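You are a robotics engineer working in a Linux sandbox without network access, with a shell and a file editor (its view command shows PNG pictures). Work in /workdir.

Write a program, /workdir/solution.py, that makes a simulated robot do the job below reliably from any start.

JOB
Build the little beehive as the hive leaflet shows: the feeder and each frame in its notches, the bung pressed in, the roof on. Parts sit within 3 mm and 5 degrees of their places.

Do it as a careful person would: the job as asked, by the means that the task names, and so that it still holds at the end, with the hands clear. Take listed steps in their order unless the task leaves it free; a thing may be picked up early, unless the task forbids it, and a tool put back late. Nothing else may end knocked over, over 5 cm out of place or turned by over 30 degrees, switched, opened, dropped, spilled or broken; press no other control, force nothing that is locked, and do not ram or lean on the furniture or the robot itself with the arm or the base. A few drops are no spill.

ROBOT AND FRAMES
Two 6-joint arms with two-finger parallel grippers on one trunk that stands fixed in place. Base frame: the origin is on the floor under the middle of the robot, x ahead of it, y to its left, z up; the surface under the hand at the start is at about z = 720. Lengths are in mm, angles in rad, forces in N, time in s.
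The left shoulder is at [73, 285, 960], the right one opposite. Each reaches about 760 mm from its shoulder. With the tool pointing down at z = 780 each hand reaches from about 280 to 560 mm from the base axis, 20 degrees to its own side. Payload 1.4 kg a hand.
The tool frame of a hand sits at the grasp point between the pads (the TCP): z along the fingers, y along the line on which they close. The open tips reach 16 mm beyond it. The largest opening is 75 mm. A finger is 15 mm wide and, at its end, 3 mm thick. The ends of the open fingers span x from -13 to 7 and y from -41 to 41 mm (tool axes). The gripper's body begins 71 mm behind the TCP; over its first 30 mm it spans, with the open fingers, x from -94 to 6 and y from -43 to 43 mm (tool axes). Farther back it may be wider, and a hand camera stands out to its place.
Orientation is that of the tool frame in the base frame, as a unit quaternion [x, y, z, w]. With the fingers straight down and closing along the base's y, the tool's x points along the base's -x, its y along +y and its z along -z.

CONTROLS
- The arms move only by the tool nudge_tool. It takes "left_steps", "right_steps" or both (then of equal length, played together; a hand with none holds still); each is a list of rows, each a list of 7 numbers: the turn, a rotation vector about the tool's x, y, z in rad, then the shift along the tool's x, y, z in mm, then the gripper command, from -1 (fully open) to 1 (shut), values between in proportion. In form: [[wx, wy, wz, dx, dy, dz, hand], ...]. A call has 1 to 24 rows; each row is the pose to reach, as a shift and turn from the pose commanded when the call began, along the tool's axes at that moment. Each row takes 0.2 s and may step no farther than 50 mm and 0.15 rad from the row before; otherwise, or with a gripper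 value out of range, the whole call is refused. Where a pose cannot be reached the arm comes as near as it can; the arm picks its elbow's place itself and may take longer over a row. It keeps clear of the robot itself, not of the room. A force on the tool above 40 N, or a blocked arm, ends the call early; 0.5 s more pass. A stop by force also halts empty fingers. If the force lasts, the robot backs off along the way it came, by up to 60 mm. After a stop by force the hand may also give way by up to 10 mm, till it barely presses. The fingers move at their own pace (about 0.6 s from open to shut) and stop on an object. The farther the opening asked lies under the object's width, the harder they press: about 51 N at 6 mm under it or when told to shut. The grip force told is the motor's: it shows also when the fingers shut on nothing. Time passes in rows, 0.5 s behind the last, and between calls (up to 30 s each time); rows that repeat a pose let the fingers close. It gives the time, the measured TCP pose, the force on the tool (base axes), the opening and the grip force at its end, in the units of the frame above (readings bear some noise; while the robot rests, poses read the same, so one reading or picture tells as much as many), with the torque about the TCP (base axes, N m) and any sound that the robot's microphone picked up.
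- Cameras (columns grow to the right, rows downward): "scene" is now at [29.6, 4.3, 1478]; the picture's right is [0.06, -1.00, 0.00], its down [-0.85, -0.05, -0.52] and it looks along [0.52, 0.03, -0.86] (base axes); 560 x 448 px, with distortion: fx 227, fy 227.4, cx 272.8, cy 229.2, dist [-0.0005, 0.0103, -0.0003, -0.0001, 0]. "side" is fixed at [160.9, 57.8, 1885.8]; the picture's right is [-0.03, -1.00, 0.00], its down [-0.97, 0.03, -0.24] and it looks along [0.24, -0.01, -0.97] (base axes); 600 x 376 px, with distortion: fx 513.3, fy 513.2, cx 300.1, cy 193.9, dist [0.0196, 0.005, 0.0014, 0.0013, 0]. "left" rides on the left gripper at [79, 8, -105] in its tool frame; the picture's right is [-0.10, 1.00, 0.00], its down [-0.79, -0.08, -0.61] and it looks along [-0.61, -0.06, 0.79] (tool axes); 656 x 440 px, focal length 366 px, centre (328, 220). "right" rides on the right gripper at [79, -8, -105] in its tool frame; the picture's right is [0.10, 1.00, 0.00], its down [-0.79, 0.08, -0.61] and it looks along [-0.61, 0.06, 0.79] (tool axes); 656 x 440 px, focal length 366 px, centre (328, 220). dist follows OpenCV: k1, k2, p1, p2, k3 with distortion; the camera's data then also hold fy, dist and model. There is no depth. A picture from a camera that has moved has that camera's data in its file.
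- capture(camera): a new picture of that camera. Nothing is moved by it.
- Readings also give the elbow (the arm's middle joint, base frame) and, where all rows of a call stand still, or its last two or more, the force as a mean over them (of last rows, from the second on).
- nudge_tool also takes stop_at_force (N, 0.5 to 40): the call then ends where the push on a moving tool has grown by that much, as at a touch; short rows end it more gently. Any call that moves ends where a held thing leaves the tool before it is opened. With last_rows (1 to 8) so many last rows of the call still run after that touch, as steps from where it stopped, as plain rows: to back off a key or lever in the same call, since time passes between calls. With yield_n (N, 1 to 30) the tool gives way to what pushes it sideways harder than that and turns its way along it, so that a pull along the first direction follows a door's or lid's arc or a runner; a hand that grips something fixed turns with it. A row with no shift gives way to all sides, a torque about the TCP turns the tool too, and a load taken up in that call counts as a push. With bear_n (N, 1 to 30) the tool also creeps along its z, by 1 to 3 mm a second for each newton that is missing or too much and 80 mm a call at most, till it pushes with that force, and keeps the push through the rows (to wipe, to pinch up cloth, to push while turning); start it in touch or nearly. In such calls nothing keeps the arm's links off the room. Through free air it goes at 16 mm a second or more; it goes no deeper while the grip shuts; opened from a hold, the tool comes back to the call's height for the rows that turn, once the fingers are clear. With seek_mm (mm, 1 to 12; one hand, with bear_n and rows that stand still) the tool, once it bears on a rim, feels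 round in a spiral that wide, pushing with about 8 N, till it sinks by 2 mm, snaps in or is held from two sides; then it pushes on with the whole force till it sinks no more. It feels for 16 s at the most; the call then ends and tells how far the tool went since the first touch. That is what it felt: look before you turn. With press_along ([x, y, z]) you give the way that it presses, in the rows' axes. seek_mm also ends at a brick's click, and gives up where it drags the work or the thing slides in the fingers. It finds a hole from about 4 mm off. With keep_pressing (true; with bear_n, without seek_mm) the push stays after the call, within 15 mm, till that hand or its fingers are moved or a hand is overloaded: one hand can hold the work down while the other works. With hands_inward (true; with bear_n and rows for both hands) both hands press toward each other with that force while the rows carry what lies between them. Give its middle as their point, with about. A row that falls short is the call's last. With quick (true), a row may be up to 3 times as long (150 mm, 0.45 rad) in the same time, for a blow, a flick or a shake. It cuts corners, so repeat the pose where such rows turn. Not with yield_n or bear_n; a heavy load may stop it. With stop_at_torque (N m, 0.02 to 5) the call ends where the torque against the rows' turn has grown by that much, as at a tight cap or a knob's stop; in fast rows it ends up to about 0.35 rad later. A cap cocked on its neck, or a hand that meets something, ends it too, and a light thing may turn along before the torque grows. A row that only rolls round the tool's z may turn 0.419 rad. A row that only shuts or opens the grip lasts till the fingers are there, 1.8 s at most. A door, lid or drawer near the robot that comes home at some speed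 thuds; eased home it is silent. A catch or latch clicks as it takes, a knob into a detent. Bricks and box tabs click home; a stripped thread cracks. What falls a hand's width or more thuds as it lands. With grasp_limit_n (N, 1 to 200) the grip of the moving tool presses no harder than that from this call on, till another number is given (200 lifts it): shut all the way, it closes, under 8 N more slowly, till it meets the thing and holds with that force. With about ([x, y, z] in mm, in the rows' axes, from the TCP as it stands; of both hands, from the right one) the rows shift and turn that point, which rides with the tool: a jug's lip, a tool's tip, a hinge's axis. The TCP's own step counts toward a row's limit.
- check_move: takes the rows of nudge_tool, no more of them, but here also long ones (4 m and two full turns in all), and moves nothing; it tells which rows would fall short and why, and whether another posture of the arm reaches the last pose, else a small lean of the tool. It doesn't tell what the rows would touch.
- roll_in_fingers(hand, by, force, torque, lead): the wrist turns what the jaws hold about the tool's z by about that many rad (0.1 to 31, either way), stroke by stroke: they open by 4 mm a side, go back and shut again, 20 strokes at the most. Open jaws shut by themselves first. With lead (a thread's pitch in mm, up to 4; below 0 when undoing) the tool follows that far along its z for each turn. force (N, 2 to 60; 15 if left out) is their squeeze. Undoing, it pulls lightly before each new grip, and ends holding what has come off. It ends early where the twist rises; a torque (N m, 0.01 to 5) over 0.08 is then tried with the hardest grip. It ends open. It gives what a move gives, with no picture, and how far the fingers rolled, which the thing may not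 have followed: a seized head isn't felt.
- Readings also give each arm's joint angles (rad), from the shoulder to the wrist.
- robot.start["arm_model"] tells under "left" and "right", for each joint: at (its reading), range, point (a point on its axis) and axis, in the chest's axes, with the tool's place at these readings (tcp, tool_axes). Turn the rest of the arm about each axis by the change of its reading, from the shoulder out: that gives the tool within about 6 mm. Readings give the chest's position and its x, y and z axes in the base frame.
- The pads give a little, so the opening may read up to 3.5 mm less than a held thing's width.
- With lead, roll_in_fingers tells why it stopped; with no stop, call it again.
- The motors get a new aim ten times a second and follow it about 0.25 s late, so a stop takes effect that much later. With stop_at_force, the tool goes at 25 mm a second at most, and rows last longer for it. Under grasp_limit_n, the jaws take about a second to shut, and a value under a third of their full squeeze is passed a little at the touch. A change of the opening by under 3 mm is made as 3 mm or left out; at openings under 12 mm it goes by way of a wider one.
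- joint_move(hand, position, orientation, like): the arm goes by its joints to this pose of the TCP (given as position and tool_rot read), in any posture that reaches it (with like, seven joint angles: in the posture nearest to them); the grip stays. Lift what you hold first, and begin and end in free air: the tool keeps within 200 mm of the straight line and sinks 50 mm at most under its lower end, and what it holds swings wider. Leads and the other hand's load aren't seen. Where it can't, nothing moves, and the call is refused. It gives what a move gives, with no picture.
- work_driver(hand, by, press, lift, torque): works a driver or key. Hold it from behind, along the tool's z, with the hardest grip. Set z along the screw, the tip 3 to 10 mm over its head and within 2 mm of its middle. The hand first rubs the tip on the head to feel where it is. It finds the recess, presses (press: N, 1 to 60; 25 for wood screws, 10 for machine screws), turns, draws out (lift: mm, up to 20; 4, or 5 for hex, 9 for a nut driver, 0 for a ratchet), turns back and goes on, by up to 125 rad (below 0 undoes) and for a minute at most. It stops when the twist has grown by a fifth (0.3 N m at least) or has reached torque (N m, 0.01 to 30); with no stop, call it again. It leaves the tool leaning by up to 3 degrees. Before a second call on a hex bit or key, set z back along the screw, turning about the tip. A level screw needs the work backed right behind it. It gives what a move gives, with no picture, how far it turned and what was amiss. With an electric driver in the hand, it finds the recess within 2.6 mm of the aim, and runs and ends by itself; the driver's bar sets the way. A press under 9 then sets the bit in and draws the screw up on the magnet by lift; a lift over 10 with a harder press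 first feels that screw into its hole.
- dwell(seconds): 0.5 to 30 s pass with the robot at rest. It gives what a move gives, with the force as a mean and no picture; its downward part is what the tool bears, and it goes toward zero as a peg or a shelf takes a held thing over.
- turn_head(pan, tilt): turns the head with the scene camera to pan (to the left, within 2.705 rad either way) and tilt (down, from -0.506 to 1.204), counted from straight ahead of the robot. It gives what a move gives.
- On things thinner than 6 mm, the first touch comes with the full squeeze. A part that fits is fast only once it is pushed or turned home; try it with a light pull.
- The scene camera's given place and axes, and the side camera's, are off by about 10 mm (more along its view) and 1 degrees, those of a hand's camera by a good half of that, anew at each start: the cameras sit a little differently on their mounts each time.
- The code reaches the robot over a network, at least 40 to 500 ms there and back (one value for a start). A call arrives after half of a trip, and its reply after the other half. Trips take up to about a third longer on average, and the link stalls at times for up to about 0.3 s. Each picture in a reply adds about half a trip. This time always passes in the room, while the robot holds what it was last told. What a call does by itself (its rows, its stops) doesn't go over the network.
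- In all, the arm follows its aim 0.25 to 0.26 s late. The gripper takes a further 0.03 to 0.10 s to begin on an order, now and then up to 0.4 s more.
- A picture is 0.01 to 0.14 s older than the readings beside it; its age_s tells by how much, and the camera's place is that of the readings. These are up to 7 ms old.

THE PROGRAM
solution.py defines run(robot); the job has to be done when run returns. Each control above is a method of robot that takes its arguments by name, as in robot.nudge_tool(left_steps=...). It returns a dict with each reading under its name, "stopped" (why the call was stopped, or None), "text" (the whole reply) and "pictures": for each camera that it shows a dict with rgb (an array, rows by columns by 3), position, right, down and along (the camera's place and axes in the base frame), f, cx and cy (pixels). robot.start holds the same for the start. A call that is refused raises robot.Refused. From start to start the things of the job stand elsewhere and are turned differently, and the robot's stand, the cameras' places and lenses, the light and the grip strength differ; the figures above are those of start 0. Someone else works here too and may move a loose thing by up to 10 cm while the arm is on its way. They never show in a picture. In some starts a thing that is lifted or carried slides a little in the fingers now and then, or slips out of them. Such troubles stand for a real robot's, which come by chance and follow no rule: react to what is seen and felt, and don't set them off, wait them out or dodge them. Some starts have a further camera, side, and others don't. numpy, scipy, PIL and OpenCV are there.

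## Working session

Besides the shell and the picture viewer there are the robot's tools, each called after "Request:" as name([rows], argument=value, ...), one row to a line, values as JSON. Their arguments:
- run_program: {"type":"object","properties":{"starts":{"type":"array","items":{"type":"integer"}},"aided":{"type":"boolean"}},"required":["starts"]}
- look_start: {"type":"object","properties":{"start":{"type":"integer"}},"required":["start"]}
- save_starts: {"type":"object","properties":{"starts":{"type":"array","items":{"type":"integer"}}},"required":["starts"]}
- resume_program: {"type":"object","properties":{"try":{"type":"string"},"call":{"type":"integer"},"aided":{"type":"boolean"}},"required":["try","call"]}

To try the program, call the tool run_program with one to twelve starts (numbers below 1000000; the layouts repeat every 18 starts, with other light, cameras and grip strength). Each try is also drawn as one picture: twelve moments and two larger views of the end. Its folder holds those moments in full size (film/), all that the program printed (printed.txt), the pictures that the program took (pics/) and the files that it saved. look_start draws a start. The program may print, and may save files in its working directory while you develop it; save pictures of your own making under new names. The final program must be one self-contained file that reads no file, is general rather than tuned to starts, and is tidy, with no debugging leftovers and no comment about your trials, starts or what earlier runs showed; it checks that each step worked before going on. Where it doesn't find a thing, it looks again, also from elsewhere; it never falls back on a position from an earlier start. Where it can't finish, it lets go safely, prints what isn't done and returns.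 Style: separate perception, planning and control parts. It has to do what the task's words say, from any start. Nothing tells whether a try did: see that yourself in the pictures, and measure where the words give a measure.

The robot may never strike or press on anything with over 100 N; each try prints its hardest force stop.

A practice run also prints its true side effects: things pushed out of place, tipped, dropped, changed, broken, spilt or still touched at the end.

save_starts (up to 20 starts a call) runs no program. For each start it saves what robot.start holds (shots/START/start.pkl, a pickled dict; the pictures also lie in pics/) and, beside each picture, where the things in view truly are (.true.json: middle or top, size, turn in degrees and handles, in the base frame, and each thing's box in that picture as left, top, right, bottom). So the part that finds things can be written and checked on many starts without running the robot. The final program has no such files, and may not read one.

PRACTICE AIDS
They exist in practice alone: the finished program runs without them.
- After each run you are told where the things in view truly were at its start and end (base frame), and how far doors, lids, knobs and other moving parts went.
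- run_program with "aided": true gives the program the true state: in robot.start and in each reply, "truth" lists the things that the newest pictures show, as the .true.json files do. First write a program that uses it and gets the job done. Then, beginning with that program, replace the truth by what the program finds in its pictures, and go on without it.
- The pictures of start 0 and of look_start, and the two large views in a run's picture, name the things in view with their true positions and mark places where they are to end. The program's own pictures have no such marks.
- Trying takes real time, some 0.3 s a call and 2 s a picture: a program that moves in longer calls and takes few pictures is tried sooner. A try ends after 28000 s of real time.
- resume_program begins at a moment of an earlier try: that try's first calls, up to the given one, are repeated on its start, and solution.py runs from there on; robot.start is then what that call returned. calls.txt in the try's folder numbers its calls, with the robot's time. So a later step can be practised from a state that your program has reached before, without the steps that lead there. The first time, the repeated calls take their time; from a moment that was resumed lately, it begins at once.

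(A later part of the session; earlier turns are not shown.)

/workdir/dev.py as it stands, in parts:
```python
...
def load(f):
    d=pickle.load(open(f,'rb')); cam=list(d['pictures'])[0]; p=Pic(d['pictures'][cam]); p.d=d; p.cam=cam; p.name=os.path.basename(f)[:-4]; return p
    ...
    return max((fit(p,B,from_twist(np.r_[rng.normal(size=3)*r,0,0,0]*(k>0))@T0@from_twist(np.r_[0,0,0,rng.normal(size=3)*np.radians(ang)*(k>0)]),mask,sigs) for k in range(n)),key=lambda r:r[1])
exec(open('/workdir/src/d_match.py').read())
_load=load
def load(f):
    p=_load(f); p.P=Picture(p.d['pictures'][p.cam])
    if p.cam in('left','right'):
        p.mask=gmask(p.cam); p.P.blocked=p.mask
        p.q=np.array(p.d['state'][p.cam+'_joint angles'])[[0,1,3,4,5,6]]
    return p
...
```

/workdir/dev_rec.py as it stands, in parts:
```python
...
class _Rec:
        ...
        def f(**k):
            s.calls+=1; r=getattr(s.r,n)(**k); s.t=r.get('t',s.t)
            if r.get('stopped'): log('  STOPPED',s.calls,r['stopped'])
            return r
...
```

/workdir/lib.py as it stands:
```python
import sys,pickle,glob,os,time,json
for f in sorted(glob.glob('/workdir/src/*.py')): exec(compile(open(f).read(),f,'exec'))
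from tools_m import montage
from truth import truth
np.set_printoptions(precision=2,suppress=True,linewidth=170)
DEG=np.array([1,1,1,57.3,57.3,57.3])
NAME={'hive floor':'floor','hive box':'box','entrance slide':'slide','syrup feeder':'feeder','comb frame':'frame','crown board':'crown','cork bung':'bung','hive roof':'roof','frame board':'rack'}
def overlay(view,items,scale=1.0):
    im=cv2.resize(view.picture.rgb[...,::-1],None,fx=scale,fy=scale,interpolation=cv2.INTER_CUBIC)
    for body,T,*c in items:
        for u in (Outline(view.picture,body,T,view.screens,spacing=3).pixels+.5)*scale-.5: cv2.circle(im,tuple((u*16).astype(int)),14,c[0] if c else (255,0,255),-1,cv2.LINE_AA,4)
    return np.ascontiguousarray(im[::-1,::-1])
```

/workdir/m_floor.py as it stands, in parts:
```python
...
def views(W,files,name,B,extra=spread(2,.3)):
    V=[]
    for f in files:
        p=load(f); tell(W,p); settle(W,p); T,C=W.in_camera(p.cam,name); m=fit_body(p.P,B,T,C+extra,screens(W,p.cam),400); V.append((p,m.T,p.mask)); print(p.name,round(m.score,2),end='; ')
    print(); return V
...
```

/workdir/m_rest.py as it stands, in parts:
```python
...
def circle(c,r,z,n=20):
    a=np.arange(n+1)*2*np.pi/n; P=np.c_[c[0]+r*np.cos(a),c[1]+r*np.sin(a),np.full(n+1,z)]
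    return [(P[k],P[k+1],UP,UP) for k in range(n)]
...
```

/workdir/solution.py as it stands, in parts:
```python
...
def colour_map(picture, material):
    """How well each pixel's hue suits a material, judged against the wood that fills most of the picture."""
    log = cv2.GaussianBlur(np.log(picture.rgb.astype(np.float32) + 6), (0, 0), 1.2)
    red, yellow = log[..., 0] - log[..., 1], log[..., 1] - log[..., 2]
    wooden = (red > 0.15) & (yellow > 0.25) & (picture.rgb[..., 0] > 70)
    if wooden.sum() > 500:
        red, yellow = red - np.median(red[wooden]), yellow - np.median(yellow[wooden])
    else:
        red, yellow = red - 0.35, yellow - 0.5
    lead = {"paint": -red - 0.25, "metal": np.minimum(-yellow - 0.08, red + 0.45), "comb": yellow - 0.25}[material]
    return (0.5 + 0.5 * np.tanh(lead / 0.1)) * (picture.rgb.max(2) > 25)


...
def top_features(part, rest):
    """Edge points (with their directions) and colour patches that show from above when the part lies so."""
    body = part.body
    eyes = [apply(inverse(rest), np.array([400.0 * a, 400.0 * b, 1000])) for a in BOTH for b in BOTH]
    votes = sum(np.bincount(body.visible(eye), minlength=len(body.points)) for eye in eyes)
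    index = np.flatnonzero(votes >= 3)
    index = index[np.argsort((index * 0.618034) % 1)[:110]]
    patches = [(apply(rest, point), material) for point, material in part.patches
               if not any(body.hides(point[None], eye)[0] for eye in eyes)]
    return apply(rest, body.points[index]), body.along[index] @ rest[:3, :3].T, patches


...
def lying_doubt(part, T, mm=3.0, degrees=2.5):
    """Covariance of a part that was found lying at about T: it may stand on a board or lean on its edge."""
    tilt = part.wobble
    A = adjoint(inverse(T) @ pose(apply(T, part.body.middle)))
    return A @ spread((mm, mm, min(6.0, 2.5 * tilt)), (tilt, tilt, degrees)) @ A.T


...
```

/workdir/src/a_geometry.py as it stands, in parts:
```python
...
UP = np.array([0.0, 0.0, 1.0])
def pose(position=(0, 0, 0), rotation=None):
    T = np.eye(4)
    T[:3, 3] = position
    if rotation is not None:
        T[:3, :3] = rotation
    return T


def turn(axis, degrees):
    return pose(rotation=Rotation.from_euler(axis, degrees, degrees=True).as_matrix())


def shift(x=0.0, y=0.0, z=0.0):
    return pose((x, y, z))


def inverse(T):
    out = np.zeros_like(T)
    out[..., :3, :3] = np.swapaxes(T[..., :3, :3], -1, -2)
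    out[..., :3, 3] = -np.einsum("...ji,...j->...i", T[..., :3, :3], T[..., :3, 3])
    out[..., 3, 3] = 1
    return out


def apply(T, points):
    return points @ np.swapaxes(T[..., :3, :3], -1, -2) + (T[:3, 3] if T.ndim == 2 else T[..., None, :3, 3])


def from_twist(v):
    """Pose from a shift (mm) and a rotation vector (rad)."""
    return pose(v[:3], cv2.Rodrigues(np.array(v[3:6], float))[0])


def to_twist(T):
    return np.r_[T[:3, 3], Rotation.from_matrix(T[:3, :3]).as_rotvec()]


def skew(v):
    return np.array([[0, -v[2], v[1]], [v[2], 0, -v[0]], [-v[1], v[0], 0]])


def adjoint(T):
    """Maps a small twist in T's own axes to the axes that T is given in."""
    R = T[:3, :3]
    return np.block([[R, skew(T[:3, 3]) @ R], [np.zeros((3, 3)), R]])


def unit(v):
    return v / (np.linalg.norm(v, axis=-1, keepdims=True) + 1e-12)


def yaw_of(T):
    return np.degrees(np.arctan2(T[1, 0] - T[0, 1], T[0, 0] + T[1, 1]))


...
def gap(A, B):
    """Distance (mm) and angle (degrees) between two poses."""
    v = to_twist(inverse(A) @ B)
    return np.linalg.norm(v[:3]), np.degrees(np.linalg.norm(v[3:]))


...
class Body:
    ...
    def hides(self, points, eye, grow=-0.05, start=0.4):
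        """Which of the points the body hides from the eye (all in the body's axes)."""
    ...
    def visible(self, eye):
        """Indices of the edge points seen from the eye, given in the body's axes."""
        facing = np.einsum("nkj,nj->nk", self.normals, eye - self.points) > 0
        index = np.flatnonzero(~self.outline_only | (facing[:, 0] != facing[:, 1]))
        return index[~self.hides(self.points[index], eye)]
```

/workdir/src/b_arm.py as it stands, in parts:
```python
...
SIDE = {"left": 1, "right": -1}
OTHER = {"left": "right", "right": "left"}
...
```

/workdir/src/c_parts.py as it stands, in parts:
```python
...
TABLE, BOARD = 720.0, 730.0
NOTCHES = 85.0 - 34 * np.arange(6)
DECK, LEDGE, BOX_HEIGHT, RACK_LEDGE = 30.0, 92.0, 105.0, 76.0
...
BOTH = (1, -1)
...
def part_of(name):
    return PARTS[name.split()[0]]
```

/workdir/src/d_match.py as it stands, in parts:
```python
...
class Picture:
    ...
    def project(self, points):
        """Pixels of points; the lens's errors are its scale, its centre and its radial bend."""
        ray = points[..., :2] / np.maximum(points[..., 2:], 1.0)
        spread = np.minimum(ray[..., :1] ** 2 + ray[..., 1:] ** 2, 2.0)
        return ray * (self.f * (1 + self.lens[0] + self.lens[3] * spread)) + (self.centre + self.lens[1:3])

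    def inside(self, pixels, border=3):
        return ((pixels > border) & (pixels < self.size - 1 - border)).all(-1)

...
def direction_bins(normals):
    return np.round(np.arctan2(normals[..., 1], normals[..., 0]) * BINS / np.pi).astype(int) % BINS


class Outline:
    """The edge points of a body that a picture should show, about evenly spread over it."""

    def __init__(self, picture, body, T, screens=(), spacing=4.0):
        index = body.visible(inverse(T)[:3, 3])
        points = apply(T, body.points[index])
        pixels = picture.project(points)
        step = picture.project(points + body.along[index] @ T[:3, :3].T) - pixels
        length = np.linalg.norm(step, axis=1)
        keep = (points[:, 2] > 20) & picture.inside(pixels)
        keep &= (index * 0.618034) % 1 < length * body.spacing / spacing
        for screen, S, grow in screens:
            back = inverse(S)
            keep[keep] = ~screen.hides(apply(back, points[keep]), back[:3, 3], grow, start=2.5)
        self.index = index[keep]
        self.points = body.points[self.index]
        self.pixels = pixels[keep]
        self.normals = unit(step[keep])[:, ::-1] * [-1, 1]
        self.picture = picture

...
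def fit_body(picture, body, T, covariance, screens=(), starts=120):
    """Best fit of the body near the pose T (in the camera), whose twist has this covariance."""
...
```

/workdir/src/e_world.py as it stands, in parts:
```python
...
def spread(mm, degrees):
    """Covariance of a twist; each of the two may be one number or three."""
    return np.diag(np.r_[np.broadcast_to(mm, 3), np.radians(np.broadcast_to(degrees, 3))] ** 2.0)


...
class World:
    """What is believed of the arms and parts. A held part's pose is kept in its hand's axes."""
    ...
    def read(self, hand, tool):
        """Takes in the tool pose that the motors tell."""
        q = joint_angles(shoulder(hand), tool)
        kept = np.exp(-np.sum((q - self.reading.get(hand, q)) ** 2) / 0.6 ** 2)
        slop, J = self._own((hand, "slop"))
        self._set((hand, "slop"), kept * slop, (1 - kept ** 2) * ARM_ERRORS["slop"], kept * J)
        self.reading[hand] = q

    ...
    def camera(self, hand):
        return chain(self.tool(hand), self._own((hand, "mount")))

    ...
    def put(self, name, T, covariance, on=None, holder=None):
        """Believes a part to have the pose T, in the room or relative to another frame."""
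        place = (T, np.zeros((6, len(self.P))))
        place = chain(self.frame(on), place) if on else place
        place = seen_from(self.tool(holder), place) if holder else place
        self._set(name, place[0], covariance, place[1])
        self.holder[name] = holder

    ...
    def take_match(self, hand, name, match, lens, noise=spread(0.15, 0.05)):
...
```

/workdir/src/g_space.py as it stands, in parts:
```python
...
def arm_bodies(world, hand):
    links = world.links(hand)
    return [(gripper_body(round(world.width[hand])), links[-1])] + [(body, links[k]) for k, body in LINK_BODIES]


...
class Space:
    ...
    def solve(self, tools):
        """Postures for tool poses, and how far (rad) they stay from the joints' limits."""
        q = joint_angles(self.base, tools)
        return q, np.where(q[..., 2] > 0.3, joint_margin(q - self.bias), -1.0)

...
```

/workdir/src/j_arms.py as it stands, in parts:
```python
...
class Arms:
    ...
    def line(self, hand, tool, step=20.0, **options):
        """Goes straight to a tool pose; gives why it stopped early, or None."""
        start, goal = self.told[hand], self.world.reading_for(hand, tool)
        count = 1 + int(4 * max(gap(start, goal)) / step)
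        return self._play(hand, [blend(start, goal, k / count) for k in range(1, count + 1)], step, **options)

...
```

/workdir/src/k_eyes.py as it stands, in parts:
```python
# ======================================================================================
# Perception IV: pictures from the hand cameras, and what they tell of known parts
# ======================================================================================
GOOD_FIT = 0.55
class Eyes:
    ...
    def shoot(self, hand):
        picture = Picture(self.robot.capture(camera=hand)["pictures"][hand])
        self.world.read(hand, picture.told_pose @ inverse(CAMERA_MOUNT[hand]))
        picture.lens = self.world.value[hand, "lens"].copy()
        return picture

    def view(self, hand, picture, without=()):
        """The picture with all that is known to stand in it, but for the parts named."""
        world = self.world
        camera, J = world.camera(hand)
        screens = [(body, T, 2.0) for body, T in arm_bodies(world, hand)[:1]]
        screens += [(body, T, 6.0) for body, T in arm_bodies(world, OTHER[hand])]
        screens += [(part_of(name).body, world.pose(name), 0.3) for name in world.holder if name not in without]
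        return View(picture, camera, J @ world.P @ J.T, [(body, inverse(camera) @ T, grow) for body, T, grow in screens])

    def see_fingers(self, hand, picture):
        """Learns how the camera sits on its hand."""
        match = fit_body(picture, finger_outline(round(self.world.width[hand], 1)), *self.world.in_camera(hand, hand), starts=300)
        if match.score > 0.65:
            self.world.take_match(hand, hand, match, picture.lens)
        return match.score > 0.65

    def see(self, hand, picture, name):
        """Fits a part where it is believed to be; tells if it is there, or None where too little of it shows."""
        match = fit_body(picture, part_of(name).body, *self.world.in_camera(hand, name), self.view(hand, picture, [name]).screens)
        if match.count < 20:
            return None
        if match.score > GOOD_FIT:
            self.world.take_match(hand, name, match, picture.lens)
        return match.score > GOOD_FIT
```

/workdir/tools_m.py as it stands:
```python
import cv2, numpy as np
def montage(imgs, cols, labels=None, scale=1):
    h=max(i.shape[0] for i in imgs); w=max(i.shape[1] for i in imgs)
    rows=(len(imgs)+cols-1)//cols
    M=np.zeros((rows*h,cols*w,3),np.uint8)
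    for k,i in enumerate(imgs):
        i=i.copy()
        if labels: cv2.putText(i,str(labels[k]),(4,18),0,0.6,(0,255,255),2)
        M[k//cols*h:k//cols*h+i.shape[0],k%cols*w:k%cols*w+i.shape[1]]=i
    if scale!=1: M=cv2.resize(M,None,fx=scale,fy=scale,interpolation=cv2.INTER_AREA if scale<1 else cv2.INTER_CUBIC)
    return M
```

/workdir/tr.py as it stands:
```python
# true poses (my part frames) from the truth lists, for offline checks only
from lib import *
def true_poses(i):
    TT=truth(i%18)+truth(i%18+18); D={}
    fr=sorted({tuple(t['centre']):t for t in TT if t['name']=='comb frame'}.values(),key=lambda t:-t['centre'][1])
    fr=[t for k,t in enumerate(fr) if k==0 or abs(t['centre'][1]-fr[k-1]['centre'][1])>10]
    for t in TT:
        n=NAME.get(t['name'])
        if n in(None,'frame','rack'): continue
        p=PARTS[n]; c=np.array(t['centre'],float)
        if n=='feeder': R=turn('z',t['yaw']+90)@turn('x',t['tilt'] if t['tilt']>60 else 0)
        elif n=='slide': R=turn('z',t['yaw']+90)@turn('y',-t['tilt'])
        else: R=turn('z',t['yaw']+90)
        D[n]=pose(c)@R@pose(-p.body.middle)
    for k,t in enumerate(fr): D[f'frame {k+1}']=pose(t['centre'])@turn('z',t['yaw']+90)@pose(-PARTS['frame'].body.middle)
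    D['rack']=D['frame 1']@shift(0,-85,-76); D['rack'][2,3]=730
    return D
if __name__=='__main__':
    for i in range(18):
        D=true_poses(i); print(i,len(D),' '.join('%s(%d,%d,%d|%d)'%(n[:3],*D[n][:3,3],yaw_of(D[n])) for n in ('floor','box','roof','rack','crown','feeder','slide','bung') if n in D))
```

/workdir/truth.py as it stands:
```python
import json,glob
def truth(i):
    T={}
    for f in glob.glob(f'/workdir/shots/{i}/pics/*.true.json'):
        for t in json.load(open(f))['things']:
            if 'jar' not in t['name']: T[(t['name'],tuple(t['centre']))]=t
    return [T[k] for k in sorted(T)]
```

```bash
cd /workdir; cat > src/f_search.py <<'E'
# ======================================================================================
# Perception III: searching pictures for a part that may lie anywhere
# ======================================================================================

CELL = 3.0


def colour_map(picture, material):
    """How well each pixel's hue suits a material, judged against the wood that fills most of the picture."""
    log = cv2.GaussianBlur(np.log(picture.rgb.astype(np.float32) + 6), (0, 0), 1.2)
    red, yellow = log[..., 0] - log[..., 1], log[..., 1] - log[..., 2]
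    wooden = (red > 0.15) & (yellow > 0.25) & (picture.rgb[..., 0] > 70)
    if wooden.sum() > 500:
        red, yellow = red - np.median(red[wooden]), yellow - np.median(yellow[wooden])
    else:
        red, yellow = red - 0.35, yellow - 0.5
    lead = {"paint": -red - 0.25, "metal": np.minimum(-yellow - 0.08, red + 0.45), "comb": yellow - 0.25}[material]
    return (0.5 + 0.5 * np.tanh(lead / 0.1)) * (picture.rgb.max(2) > 25)


class View:
    """A picture with its camera's pose and the arms that stood in its way."""

    def __init__(self, world, hand, picture):
        self.world, self.hand, self.picture = world, hand, picture
        self.camera, J = world.camera(hand)
        self.back, self.doubt = inverse(self.camera), J @ world.P @ J.T
        self.arms = [(body, self.back @ T, 2.0) for body, T in arm_bodies(world, hand)[:1]]
        self.arms += [(body, self.back @ T, 6.0) for body, T in arm_bodies(world, OTHER[hand])]
        self.colour = functools.lru_cache(maxsize=None)(functools.partial(colour_map, picture))

    def screens(self, name):
        """All that may hide a part: bodies, their poses in the camera, and how far to keep from their outlines."""
        return self.arms + [(part_of(other).body, self.back @ self.world.pose(other), 0.3)
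                            for other in self.world.holder if other != name]

    def colours(self, name, T):
        """How well each of a part's coloured faces that are in sight shows its colour."""
        part = part_of(name)
        points = np.reshape([point for point, _ in part.patches], (-1, 3))
        seen = apply(T, points)
        pixels = self.picture.project(seen)
        shown = unscreened(seen, (seen[:, 2] > 20) & self.picture.inside(pixels), self.screens(name))
        shown &= ~part.body.hides(points, inverse(T)[:3, 3])
        rows, columns = self.picture.index(pixels)
        return [self.colour(part.patches[k][1])[rows[k], columns[k]] for k in np.flatnonzero(shown)]

    def evidence(self, name):
        """Per direction and pixel, how much nearer an edge of no other known thing is than usual; and where arms are."""
        maps = self.picture.maps
        near = maps[..., 2] * np.exp(-(maps[..., 0] ** 2 + maps[..., 1] ** 2) / 12.0)
        evidence = np.array([n - 0.6 * cv2.blur(n, (25, 25)) for n in near])
        covered = np.zeros(evidence.shape[1:], np.uint8)
        for body, S, _ in self.screens(name):
            if body.spacing:
                outline = Outline(self.picture, body, S, spacing=0.1)
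                for (u, v), (a, b), number in zip(outline.pixels, outline.normals, direction_bins(outline.normals)):
                    cv2.line(evidence[number], (int(u + 3 * b), int(v - 3 * a)), (int(u - 3 * b), int(v + 3 * a)), 0, 5)
            else:
                for corners in (apply(S, solid.corners) for solid in body.solids):
                    if (corners[:, 2] > 5).any():
                        hull = cv2.convexHull(np.clip(self.picture.project(corners), -3000, 3000).astype(np.int32))
                        cv2.fillConvexPoly(covered, hull, 1)
        return evidence, cv2.dilate(covered, np.ones((7, 7), np.uint8)) > 0


def top_features(part, rest):
    """Edge points (with their directions) and colour patches that show from above when the part lies so."""
    body = part.body
    eyes = [apply(inverse(rest), np.array([400.0 * a, 400.0 * b, 1000])) for a in BOTH for b in BOTH]
    votes = sum(np.bincount(body.visible(eye), minlength=len(body.points)) for eye in eyes)
    index = np.flatnonzero(votes >= 3)
    index = index[np.argsort((index * 0.618034) % 1)[:110]]
    patches = [(apply(rest, point), material) for point, material in part.patches
               if not any(body.hides(point[None], eye)[0] for eye in eyes)]
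    return apply(rest, body.points[index]), body.along[index] @ rest[:3, :3].T, patches


class Sweep:
    """Tries a part at every turn and every place between two corners, in several views at once."""

    def __init__(self, views, name, low, high):
        self.views, self.part = views, part_of(name)
        self.evidence = [view.evidence(name) for view in views]
        self.border = int(self.part.body.radius / CELL) + 2
        self.xs, self.ys = (np.arange(low[k] - self.border * CELL, high[k] + self.border * CELL, CELL) for k in (0, 1))
        self.ground = np.dstack([*np.meshgrid(self.xs, self.ys, indexing="ij"), np.zeros((len(self.xs), len(self.ys)))])
        self.level, self.edges, self.colours = map(functools.lru_cache(maxsize=None), (self.level, self.edges, self.colours))

    def level(self, z):
        """For each view: rays to the places at a height, their pixels, and which of them show."""
        out = []
        for view, (_, covered) in zip(self.views, self.evidence):
            seen = apply(view.back, self.ground + z * UP).astype(np.float32)
            pixels = view.picture.project(seen)
            index = view.picture.index(pixels)
            shown = (seen[..., 2] > 20) & view.picture.inside(pixels) & ~covered[index]
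            out.append((seen[..., :2] / np.maximum(seen[..., 2:], 1), index, shown))
        return out

    def pooled(self, z, values):
        shown = [shown for _, _, shown in self.level(z)]
        return ((sum(v * s for v, s in zip(values, shown)) + 0.05) / (sum(shown) + 0.5)).astype(np.float32)

    def edges(self, z, heading, slope):
        values = []
        for view, (evidence, _), (ray, index, _) in zip(self.views, self.evidence, self.level(z)):
            way = view.back[:3, :3] @ (turn("z", heading) @ turn("y", -slope))[:3, 0]
            values.append(evidence[(direction_bins((way[:2] - ray * way[2])[..., ::-1] * [-1, 1]), *index)])
        return self.pooled(z, values)

    def colours(self, z, material):
        return self.pooled(z, [view.colour(material)[index] for view, (_, index, _) in zip(self.views, self.level(z))])

    def window(self, layer, point):
        i, j = (self.border + np.round(point[:2] / CELL)).astype(int)
        return layer[i:i + len(self.xs) - 2 * self.border, j:j + len(self.ys) - 2 * self.border]

    def best(self, rest, count):
        """The best poses of the part, lying so, each with its score."""
        rest = pose(-apply(rest, self.part.body.middle) * [1, 1, 0]) @ rest
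        points, along, patches = top_features(self.part, rest)
        turns = len(self.part.alike) if rest[2, 2] ** 2 > 0.99 else 1
        yaws = np.arange(0, 360 / turns, min(15, 1.3 * np.degrees(1 / self.border)))
        scores = []
        for R in (turn("z", yaw)[:3, :3] for yaw in yaws):
            score = 0
            for point, way in zip(points @ R.T, along @ R.T):
                heading, slope = np.round(np.degrees([np.arctan2(way[1], way[0]), np.arcsin(np.clip(way[2], -1, 1))]) / 15)
                slope *= -1 if heading % 24 >= 12 else 1
                score += self.window(self.edges(5 * round(point[2] / 5), 15 * (heading % 12), 15 * slope), point)
            score /= len(points)
            for point, material in patches:
                score += 0.3 / len(patches) * self.window(self.colours(10 * round(point[2] / 10), material), R @ point)
            scores.append(score)
        best, which = np.max(scores, 0), np.argmax(scores, 0)
        peaks = np.argwhere(best >= cv2.dilate(best, np.ones((7, 7), np.uint8)))
        return [(best[i, j], shift(self.xs[self.border + i], self.ys[self.border + j]) @ turn("z", yaws[which[i, j]]) @ rest)
                for i, j in peaks[np.argsort(-best[tuple(peaks.T)])[:count]]]


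def lying_doubt(part, T, mm=3.0, degrees=2.5):
    """Covariance of a part that was found lying at about T: it may stand on a board or lean on its edge."""
    A = adjoint(inverse(T) @ pose(apply(T, part.body.middle)))
    return A @ spread((mm, mm, min(5.0, 2.5 * part.wobble)), (part.wobble, part.wobble, degrees)) @ A.T


def turned_about(part, T, degrees):
    """The pose T, turned about the upright through the part's middle."""
    middle = apply(T, part.body.middle)
    return pose(middle) @ turn("z", degrees) @ pose(-middle) @ T


class Sighting:
    """A guess of a part's pose, fitted to one view after the other and rated by them all."""

    def __init__(self, name, T, covariance):
        self.name, self.T, self.covariance = name, T, covariance
        self.hits, self.count, self.colours, self.match = 0.0, 0, [], None

    def add(self, view):
        A = adjoint(inverse(self.T) @ view.camera)
        slip = A @ view.doubt @ A.T
        T = view.back @ self.T
        self.match = match = fit_body(view.picture, part_of(self.name).body, T, self.covariance + slip,
                                      view.screens(self.name), starts=80)
        if match.count:
            told = match.information[:6, :6]
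            gain = self.covariance @ np.linalg.inv(np.eye(6) + told @ (self.covariance + slip))
            if match.score > 0.45:
                self.T = self.T @ from_twist(gain @ (match.pull[:6] + told @ to_twist(inverse(T) @ match.T)))
                self.covariance = self.covariance - 0.85 * gain @ told @ self.covariance
            self.hits += match.score * match.count
            self.count += match.count
            self.colours += view.colours(self.name, match.T)
        return self

    @property
    def rating(self):
        return (self.hits + 0.3 * 25) / (self.count + 25) + 0.25 * (sum(self.colours) + 1.2) / (len(self.colours) + 2) - 0.15


def search(views, name, rests, low, high, guesses=(), fits=6):
    """Sightings of a part that suit the views, the best first."""
    part, sweep = part_of(name), Sweep(views, name, low, high)
    found = sorted((entry for rest in rests for entry in sweep.best(rest, fits)), key=lambda entry: -entry[0])
    guesses = [*guesses, *(T for _, T in found[:fits])]
    guesses += [turned_about(part, T, 180) for _, T in found[:2] if len(part.alike) == 1]
    sightings = []
    for T in guesses:
        sightings.append(Sighting(name, T, lying_doubt(part, T)))
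        for view in sorted(views, key=lambda v: -len(Outline(v.picture, part.body, v.back @ T, v.arms))):
            sightings[-1].add(view)
    return sorted(sightings, key=lambda sighting: -sighting.rating)
E
python - <<'E'
s=open('/workdir/src/d_match.py').read()
s=s.replace('''class Outline:''','''def unscreened(points, keep, screens):
    """Strikes from `keep` those points (given in the camera) that the screens hide."""
    for screen, S, grow in screens:
        back = inverse(S)
        if keep.any():
            keep[keep] = ~screen.hides(apply(back, points[keep]), back[:3, 3], grow, start=2.5)
    return keep


class Outline:''')
s=s.replace('''        for screen, S, grow in screens:
            back = inverse(S)
            keep[keep] = ~screen.hides(apply(back, points[keep]), back[:3, 3], grow, start=2.5)
        self.index''','''        keep = unscreened(points, keep, screens)
        self.index''')
open('/workdir/src/d_match.py','w').write(s)
s=open('/workdir/src/k_eyes.py').read()
a=s.index('    def view('); b=s.index('    def see_fingers')
s=s[:a]+s[b:]
s=s.replace("self.view(hand, picture, [name]).screens)","View(self.world, hand, picture).screens(name))")
s+='''
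    def spot(self, hand, picture, name, low, high):
        """Finds a large part in one picture, however little is known of the camera's pose."""
        world, part = self.world, part_of(name)
        rest = shift(z=TABLE if name == "floor" else BOARD)
        best = search([View(world, hand, picture)], name, [rest], low, high, fits=4)[0]
        if best.rating > GOOD_FIT:
            if name not in world.holder:
                world.put(name, shift(*best.T[:2, 3]) @ turn("z", yaw_of(best.T)) @ rest, spread((60, 60, 0.3), (0.1, 0.1, 10)))
            world.take_match(hand, name, best.match, picture.lens)
        return best.rating
'''
open('/workdir/src/k_eyes.py','w').write(s)
s=open('/workdir/lib.py').read()
s=s[:s.index('def overlay')]+'''def overlay(view,items,scale=1.0):
    im=cv2.resize(view.picture.rgb[...,::-1],None,fx=scale,fy=scale,interpolation=cv2.INTER_CUBIC)
    for n,T,*c in items:
        for u in (Outline(view.picture,part_of(n).body,T,view.screens(n),spacing=3).pixels+.5)*scale-.5: cv2.circle(im,tuple((u*16).astype(int)),14,c[0] if c else (255,0,255),-1,cv2.LINE_AA,4)
    return np.ascontiguousarray(im[::-1,::-1])
'''
open('/workdir/lib.py','w').write(s)
s=open('/workdir/tr.py').read()
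s=s.replace("    return D\n","    D.setdefault('floor',shift(614.5,-50,720)); D['stock']=D['rack']\n    return D\n")
s+='''
def err(n,T,Tt):
    p=part_of(n); e=[(gap(T,Tt@A)[1],A) for A in p.alike]; a,A=min(e,key=lambda x:x[0])
    if n=='bung': a=np.degrees(np.arccos(min(1,T[:3,2]@Tt[:3,2])))
    return np.linalg.norm(apply(T,p.body.middle)-apply(Tt,p.body.middle)),a
'''
open('/workdir/tr.py','w').write(s)
E
cat > t7.py <<'E'
from tr import *
class Fake:
    def capture(s,camera): return {'pictures':{camera:s.d['data']}}
ZONE={'floor':((330,-130),(700,130)),'stock':((230,-420),(610,-130)),'left':((200,230),(780,560)),'right':((170,-640),(740,-40))}
for i in map(int,sys.argv[1:]):
    W=World(); F=Fake(); E=Eyes(F,W); D=true_poses(i); views={h:[] for h in SIDE}; anch=set(); out=[]; t=time.time()
    for k in range(1,10):
        F.d=d=pickle.load(open(f'runs/010_start{i}/s{k:03d}.pkl','rb')); h=d['hand']; o=OTHER[h]
        W.reading[o]=d['world']['reading'][o]; W.width=d['world']['width']; P=E.shoot(h)
        if len(views[h])<2: out.append('f%d'%E.see_fingers(h,P))
        for n in ('floor','stock'):
            if h in anch and n in W.holder: r=E.see(h,P,n); out.append(n[0]+{None:'-',True:'+',False:'!'}[r if r is None else bool(r)])
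            elif n=='floor' or h=='right':
                r=E.spot(h,P,n,*ZONE[n]); out.append('%s%.2f'%(n[0],r))
                if r>GOOD_FIT: anch.add(h)
        V=View(W,h,P); views[h].append(V); out.append('|')
    print(i,*out,'%.0fs'%(time.time()-t),*['%s %.0f/%.1f'%(n,*err(n,W.pose(n),D[n])) for n in W.holder])
    G=W.pose('floor')@inverse(D['floor'])
    for h in SIDE:
        for V in views[h]: V.doubt=spread(1.5,0.3)
    for n in ('box','roof','crown','feeder','slide','bung'):
        h='left' if n in('box','roof') else 'right'; t=time.time(); p=part_of(n)
        rests=[shift(z=z)@r for r in p.rests for z in ((730,) if n in('box','roof','crown') else (720,730))]
        R=search(views[h],n,rests,*ZONE[h],guesses=[W.pose('stock')@shift(0,NOTCHES[5],RACK_LEDGE)]*(n=='feeder'))
        print('   ',n,'%.0fs'%(time.time()-t),*['%.2f(%.0f/%.0f)'%(s.rating,*err(n,s.T,G@D[n])) for s in R[:6]],flush=True)
        W.put(n,R[0].T,R[0].covariance)
    cv2.imwrite(f'v/s{i}.png',montage([overlay(V,[(n,V.back@W.pose(n)) for n in W.holder]) for h in SIDE for V in views[h]],3,None,0.8))
E
export OMP_NUM_THREADS=1 OPENBLAS_NUM_THREADS=1; python t7.py 20 21 24 26 > v/o1.txt 2>&1 & python t7.py 29 30 33 35 > v/o2.txt 2>&1; wait; cat v/o1.txt v/o2.txt
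```

```text
20 f1 f0.72 | f1 f+ | f+ | f+ | f1 f0.64 s0.30 | f0 f- s0.37 | f- s0.39 | f- s0.40 | f- s0.31 | 13s floor 566/97.8
Traceback (most recent call last):
  File "/workdir/t7.py", line 24, in <module>
    R=search(views[h],n,rests,*ZONE[h],guesses=[W.pose('stock')@shift(0,NOTCHES[5],RACK_LEDGE)]*(n=='feeder'))
                                                ~~~~~~^^^^^^^^^
  File "/workdir/src/e_world.py", line 113, in pose
    return self.pose(self.holder[name]) @ self.value[name] if self.holder[name] else self.value[name]
                                                              ~~~~~~~~~~~^^^^^^
KeyError: 'stock'
29 f1 f0.51 | f1 f0.58 | f- | f+ | f1 f0.72 s0.31 | f1 f+ s0.83 | f+ s+ | f+ s+ | f+ s- | 11s floor 10/0.4 stock 9/0.5
    box 3s 0.78(15/3) 0.78(19/178) 0.66(43/3) 0.57(44/178) 0.53(38/178) 0.50(26/4)
    roof 2s 0.61(20/4) 0.58(19/5) 0.51(31/6) 0.51(364/63) 0.49(357/53) 0.48(349/62)
    crown 3s 0.75(5/0) 0.72(5/180) 0.58(112/1) 0.57(112/180) 0.53(96/91) 0.45(298/179)
    feeder 5s 0.73(5/1) 0.73(7/0) 0.39(447/43) 0.35(443/98) 0.34(439/98) 0.33(457/94)
    slide 7s 0.78(4/3) 0.76(7/4) 0.76(8/179) 0.75(5/180) 0.74(401/46) 0.72(383/42)
    bung 1s 0.60(6/4) 0.56(12/3) 0.46(19/5) 0.43(224/0) 0.41(26/6) 0.38(620/4)
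30 f1 f0.79 | f1 f+ | f+ | f+ | f1 f0.80 s0.20 | f1 f+ s0.86 | f+ s+ | f+ s+ | f- s- | 9s floor 1/0.4 stock 2/0.5
    box 3s 0.92(9/1) 0.91(14/179) 0.77(36/1) 0.76(44/179) 0.63(54/1) 0.56(109/179)
    roof 2s 0.91(8/1) 0.65(46/1) 0.56(119/3) 0.35(143/68) 0.35(136/88) 0.32(131/71)
    crown 3s 0.73(6/0) 0.67(4/180) 0.63(119/1) 0.55(113/180) 0.55(113/1) 0.51(301/63)
    feeder 5s 0.77(5/1) 0.72(16/3) 0.72(12/2) 0.40(120/2) 0.34(68/92) 0.33(400/121)
    slide 7s 0.91(5/1) 0.89(7/1) 0.74(20/180) 0.63(162/176) 0.60(155/176) 0.55(16/178)
    bung 1s 0.68(6/1) 0.66(4/2) 0.53(201/2) 0.51(236/3) 0.51(272/2) 0.47(554/2)
33 f1 f0.46 | f1 f0.88 | f+ | f+ | f1 f0.69 s0.30 | f1 f! s0.45 | f! s0.53 | f! s0.25 | f! s0.27 | 15s floor 459/54.4
Traceback (most recent call last):
  File "/workdir/t7.py", line 24, in <module>
    R=search(views[h],n,rests,*ZONE[h],guesses=[W.pose('stock')@shift(0,NOTCHES[5],RACK_LEDGE)]*(n=='feeder'))
                                                ~~~~~~^^^^^^^^^
  File "/workdir/src/e_world.py", line 113, in pose
    return self.pose(self.holder[name]) @ self.value[name] if self.holder[name] else self.value[name]
                                                              ~~~~~~~~~~~^^^^^^
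KeyError: 'stock'
```

```bash
cd /workdir; python - <<'E'
s=open('/workdir/src/f_search.py').read()
s=s.replace('''        T = view.back @ self.T
        self.match''','''        T = view.back @ self.T
        if not self.count:
            slip = self._less_lateral(slip, T)
        self.match''')
s=s.replace('''    @property
    def rating''','''    def _less_lateral(self, slip, T):
        """A guess made from a picture lies about right across that picture, wherever its camera truly was."""
        middle = part_of(self.name).body.middle
        ray = unit(middle - inverse(T)[:3, 3])
        H = np.vstack([skew(ray) @ np.c_[np.eye(3), -skew(middle)] / 3.0, np.r_[0, 0, 0, self.T[2, :3]] / 0.03])
        return slip - slip @ H.T @ np.linalg.solve(H @ slip @ H.T + np.eye(4), H @ slip)

    @property
    def rating''')
s=s.replace("view.screens(self.name), starts=80)","view.screens(self.name), starts=250 if np.trace(slip[3:, 3:]) > 1e-3 else 80)")
open('/workdir/src/f_search.py','w').write(s)
E
cat > t8.py <<'E'
from tr import *
class Fake:
    def capture(s,camera): return {'pictures':{camera:s.d['data']}}
ZONE={'floor':((330,-130),(700,130)),'stock':((230,-420),(610,-130)),'left':((200,230),(780,560)),'right':((170,-640),(740,-40))}
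I=[]
for i in map(int,sys.argv[1:]):
    D=true_poses(i); F=Fake()
    for k,n in ((1,'floor'),(2,'floor'),(5,'floor'),(6,'stock'),(8,'stock')):
        W=World(); E=Eyes(F,W)
        F.d=d=pickle.load(open(f'runs/010_start{i}/s{k:03d}.pkl','rb')); h=d['hand']; o=OTHER[h]
        W.reading[o]=d['world']['reading'][o]; W.width=d['world']['width']; P=E.shoot(h); f=E.see_fingers(h,P); V=View(W,h,P)
        R=search([V],n,[shift(z=720 if n=='floor' else 730)],*ZONE[n],fits=4)
        print(i,k,n,int(f),*['%.2f(%.0f/%.0f)'%(s.rating,*err(n,V.camera@s.match.T,D[n])) for s in R],flush=True)
        if R[0].rating<0.7: I.append(overlay(V,[(n,R[0].match.T)]))
if I: cv2.imwrite(f'v/s{i}.png',montage(I[:6],3,None,0.8))
E
export OMP_NUM_THREADS=1 OPENBLAS_NUM_THREADS=1; python t8.py 20 21 24 26 > v/o1.txt 2>&1 & python t8.py 29 30 33 35 > v/o2.txt 2>&1; wait; cat v/o1.txt v/o2.txt
```

```text
20 1 floor 1 0.84(12/3) 0.72(38/178) 0.53(114/179) 0.51(63/2) 0.47(13/179) 0.45(48/2)
20 2 floor 1 0.87(9/3) 0.77(37/178) 0.63(23/3) 0.56(21/2) 0.56(84/178) 0.56(12/178)
20 5 floor 1 0.73(4/3) 0.62(37/178) 0.48(19/2) 0.46(7/178) 0.46(61/3) 0.45(62/3)
20 6 stock 1 0.72(8/3) 0.71(56/178) 0.69(90/178) 0.62(37/3) 0.43(15/177) 0.28(45/179)
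20 8 stock 1 0.75(4/3) 0.69(94/178) 0.61(60/178) 0.53(34/3) 0.49(71/3) 0.40(11/178)
21 1 floor 1 0.55(81/3) 0.40(312/163) 0.38(311/173) 0.37(305/168) 0.32(299/15) 0.30(311/5)
21 2 floor 1 0.46(296/171) 0.42(328/175) 0.41(265/9) 0.40(284/9) 0.38(290/163) 0.32(245/172)
21 5 floor 1 0.51(83/2) 0.50(93/3) 0.50(78/3) 0.45(286/179) 0.42(78/178) 0.34(78/179)
21 6 stock 1 0.87(9/3) 0.75(51/179) 0.61(19/179) 0.59(60/179) 0.54(60/2) 0.49(54/2)
21 8 stock 1 0.78(51/178) 0.65(76/3) 0.63(69/4) 0.47(38/2) 0.38(36/178) 0.34(78/2)
24 1 floor 1 0.84(7/2) 0.69(41/178) 0.55(67/2) 0.47(122/179) 0.47(21/4) 0.40(8/178)
24 2 floor 1 0.84(8/2) 0.72(43/178) 0.53(17/3) 0.51(136/3) 0.50(101/177) 0.48(11/178)
24 5 floor 1 0.61(26/4) 0.57(70/177) 0.47(57/8) 0.43(47/5) 0.39(26/176) 0.38(64/6)
24 6 stock 1 0.65(17/4) 0.57(28/3) 0.39(36/176) 0.33(131/86) 0.26(133/75) 0.23(128/102)
24 8 stock 1 0.80(29/6) 0.55(79/178) 0.55(19/1) 0.49(49/177) 0.46(33/177) 0.41(61/1)
26 1 floor 1 0.84(11/3) 0.71(41/177) 0.52(63/3) 0.52(57/2) 0.51(21/4) 0.44(12/177)
26 2 floor 1 0.87(9/3) 0.78(41/177) 0.55(66/2) 0.55(97/178) 0.53(11/177) 0.52(27/3)
26 5 floor 1 0.71(58/179) 0.69(27/2) 0.69(23/2) 0.54(43/178) 0.51(23/179) 0.51(98/180)
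26 6 stock 1 0.86(17/3) 0.81(100/179) 0.66(36/178) 0.64(44/1) 0.50(35/178) 0.44(45/1)
26 8 stock 1 0.88(15/3) 0.81(61/179) 0.79(95/179) 0.78(60/179) 0.60(69/3) 0.57(20/179)
29 1 floor 1 0.48(115/177) 0.48(78/3) 0.48(77/177) 0.46(252/3) 0.40(89/3) 0.32(221/176)
29 2 floor 1 0.82(19/5) 0.70(47/177) 0.52(24/177) 0.45(66/175) 0.43(46/4) 0.41(63/3)
29 5 floor 1 0.85(16/4) 0.50(45/180) 0.48(56/2) 0.47(93/180) 0.37(69/1) 0.36(100/2)
29 6 stock 1 0.82(13/3) 0.63(45/3) 0.56(137/179) 0.53(7/180) 0.52(35/180) 0.47(171/180)
29 8 stock 1 0.79(14/3) 0.70(107/179) 0.70(20/3) 0.68(73/179) 0.39(6/179) 0.28(31/180)
30 1 floor 1 0.86(12/2) 0.50(17/179) 0.47(297/177) 0.47(91/2) 0.43(87/179) 0.32(271/17)
30 2 floor 1 0.91(13/3) 0.49(275/177) 0.44(238/3) 0.35(178/178) 0.26(273/178) 0.26(180/1)
30 5 floor 1 0.88(7/1) 0.56(64/4) 0.44(184/180) 0.44(269/177) 0.36(62/179) 0.35(253/5)
30 6 stock 1 0.87(3/1) 0.81(33/1) 0.77(60/180) 0.74(36/2) 0.72(26/180) 0.59(70/2)
30 8 stock 1 0.80(5/1) 0.79(63/180) 0.73(29/1) 0.53(7/180) 0.48(36/2) 0.38(34/179)
33 1 floor 1 0.48(80/3) 0.46(301/174) 0.45(301/175) 0.42(131/180) 0.40(268/4) 0.37(268/9)
33 2 floor 1 0.88(7/1) 0.78(43/179) 0.59(13/179) 0.54(54/180) 0.46(74/2) 0.40(264/7)
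33 5 floor 1 0.56(281/175) 0.53(278/177) 0.45(80/1) 0.43(61/2) 0.42(71/179) 0.41(234/4)
33 6 stock 1 0.87(7/2) 0.87(7/2) 0.74(95/179) 0.52(25/2) 0.41(105/2) 0.37(31/179)
33 8 stock 1 0.88(7/2) 0.81(99/179) 0.76(8/1) 0.56(70/179) 0.43(4/179) 0.36(19/179)
35 1 floor 1 0.76(60/6) 0.63(61/5) 0.61(68/176) 0.54(66/176) 0.48(64/4) 0.47(60/175)
35 2 floor 1 0.78(63/5) 0.69(75/176) 0.58(111/175) 0.57(78/5) 0.51(62/176) 0.42(57/171)
35 5 floor 1 0.79(55/1) 0.70(66/180) 0.70(66/180) 0.62(55/1) 0.49(55/180) 0.44(56/180)
35 6 stock 1 0.84(3/1) 0.79(94/180) 0.76(60/180) 0.68(35/1) 0.62(69/1) 0.42(12/180)
35 8 stock 1 0.80(3/1) 0.69(62/180) 0.63(9/1) 0.58(28/180) 0.57(8/180) 0.47(73/1)
```

```bash
cd /workdir; sed -i 's/shift(614.5,-50,720)/shift(614.5,0,720)/' tr.py t4.py; python - <<'E'
import cv2,numpy as np
a=cv2.imread('/workdir/v/s26.png'); b=cv2.imread('/workdir/v/s35.png'); print(a.shape,b.shape)
cv2.imwrite('/workdir/v/a.png',np.vstack([a,b]) if a.shape[1]==b.shape[1] else a)
E
```

```text
(704, 1574, 3) (352, 1574, 3)
```

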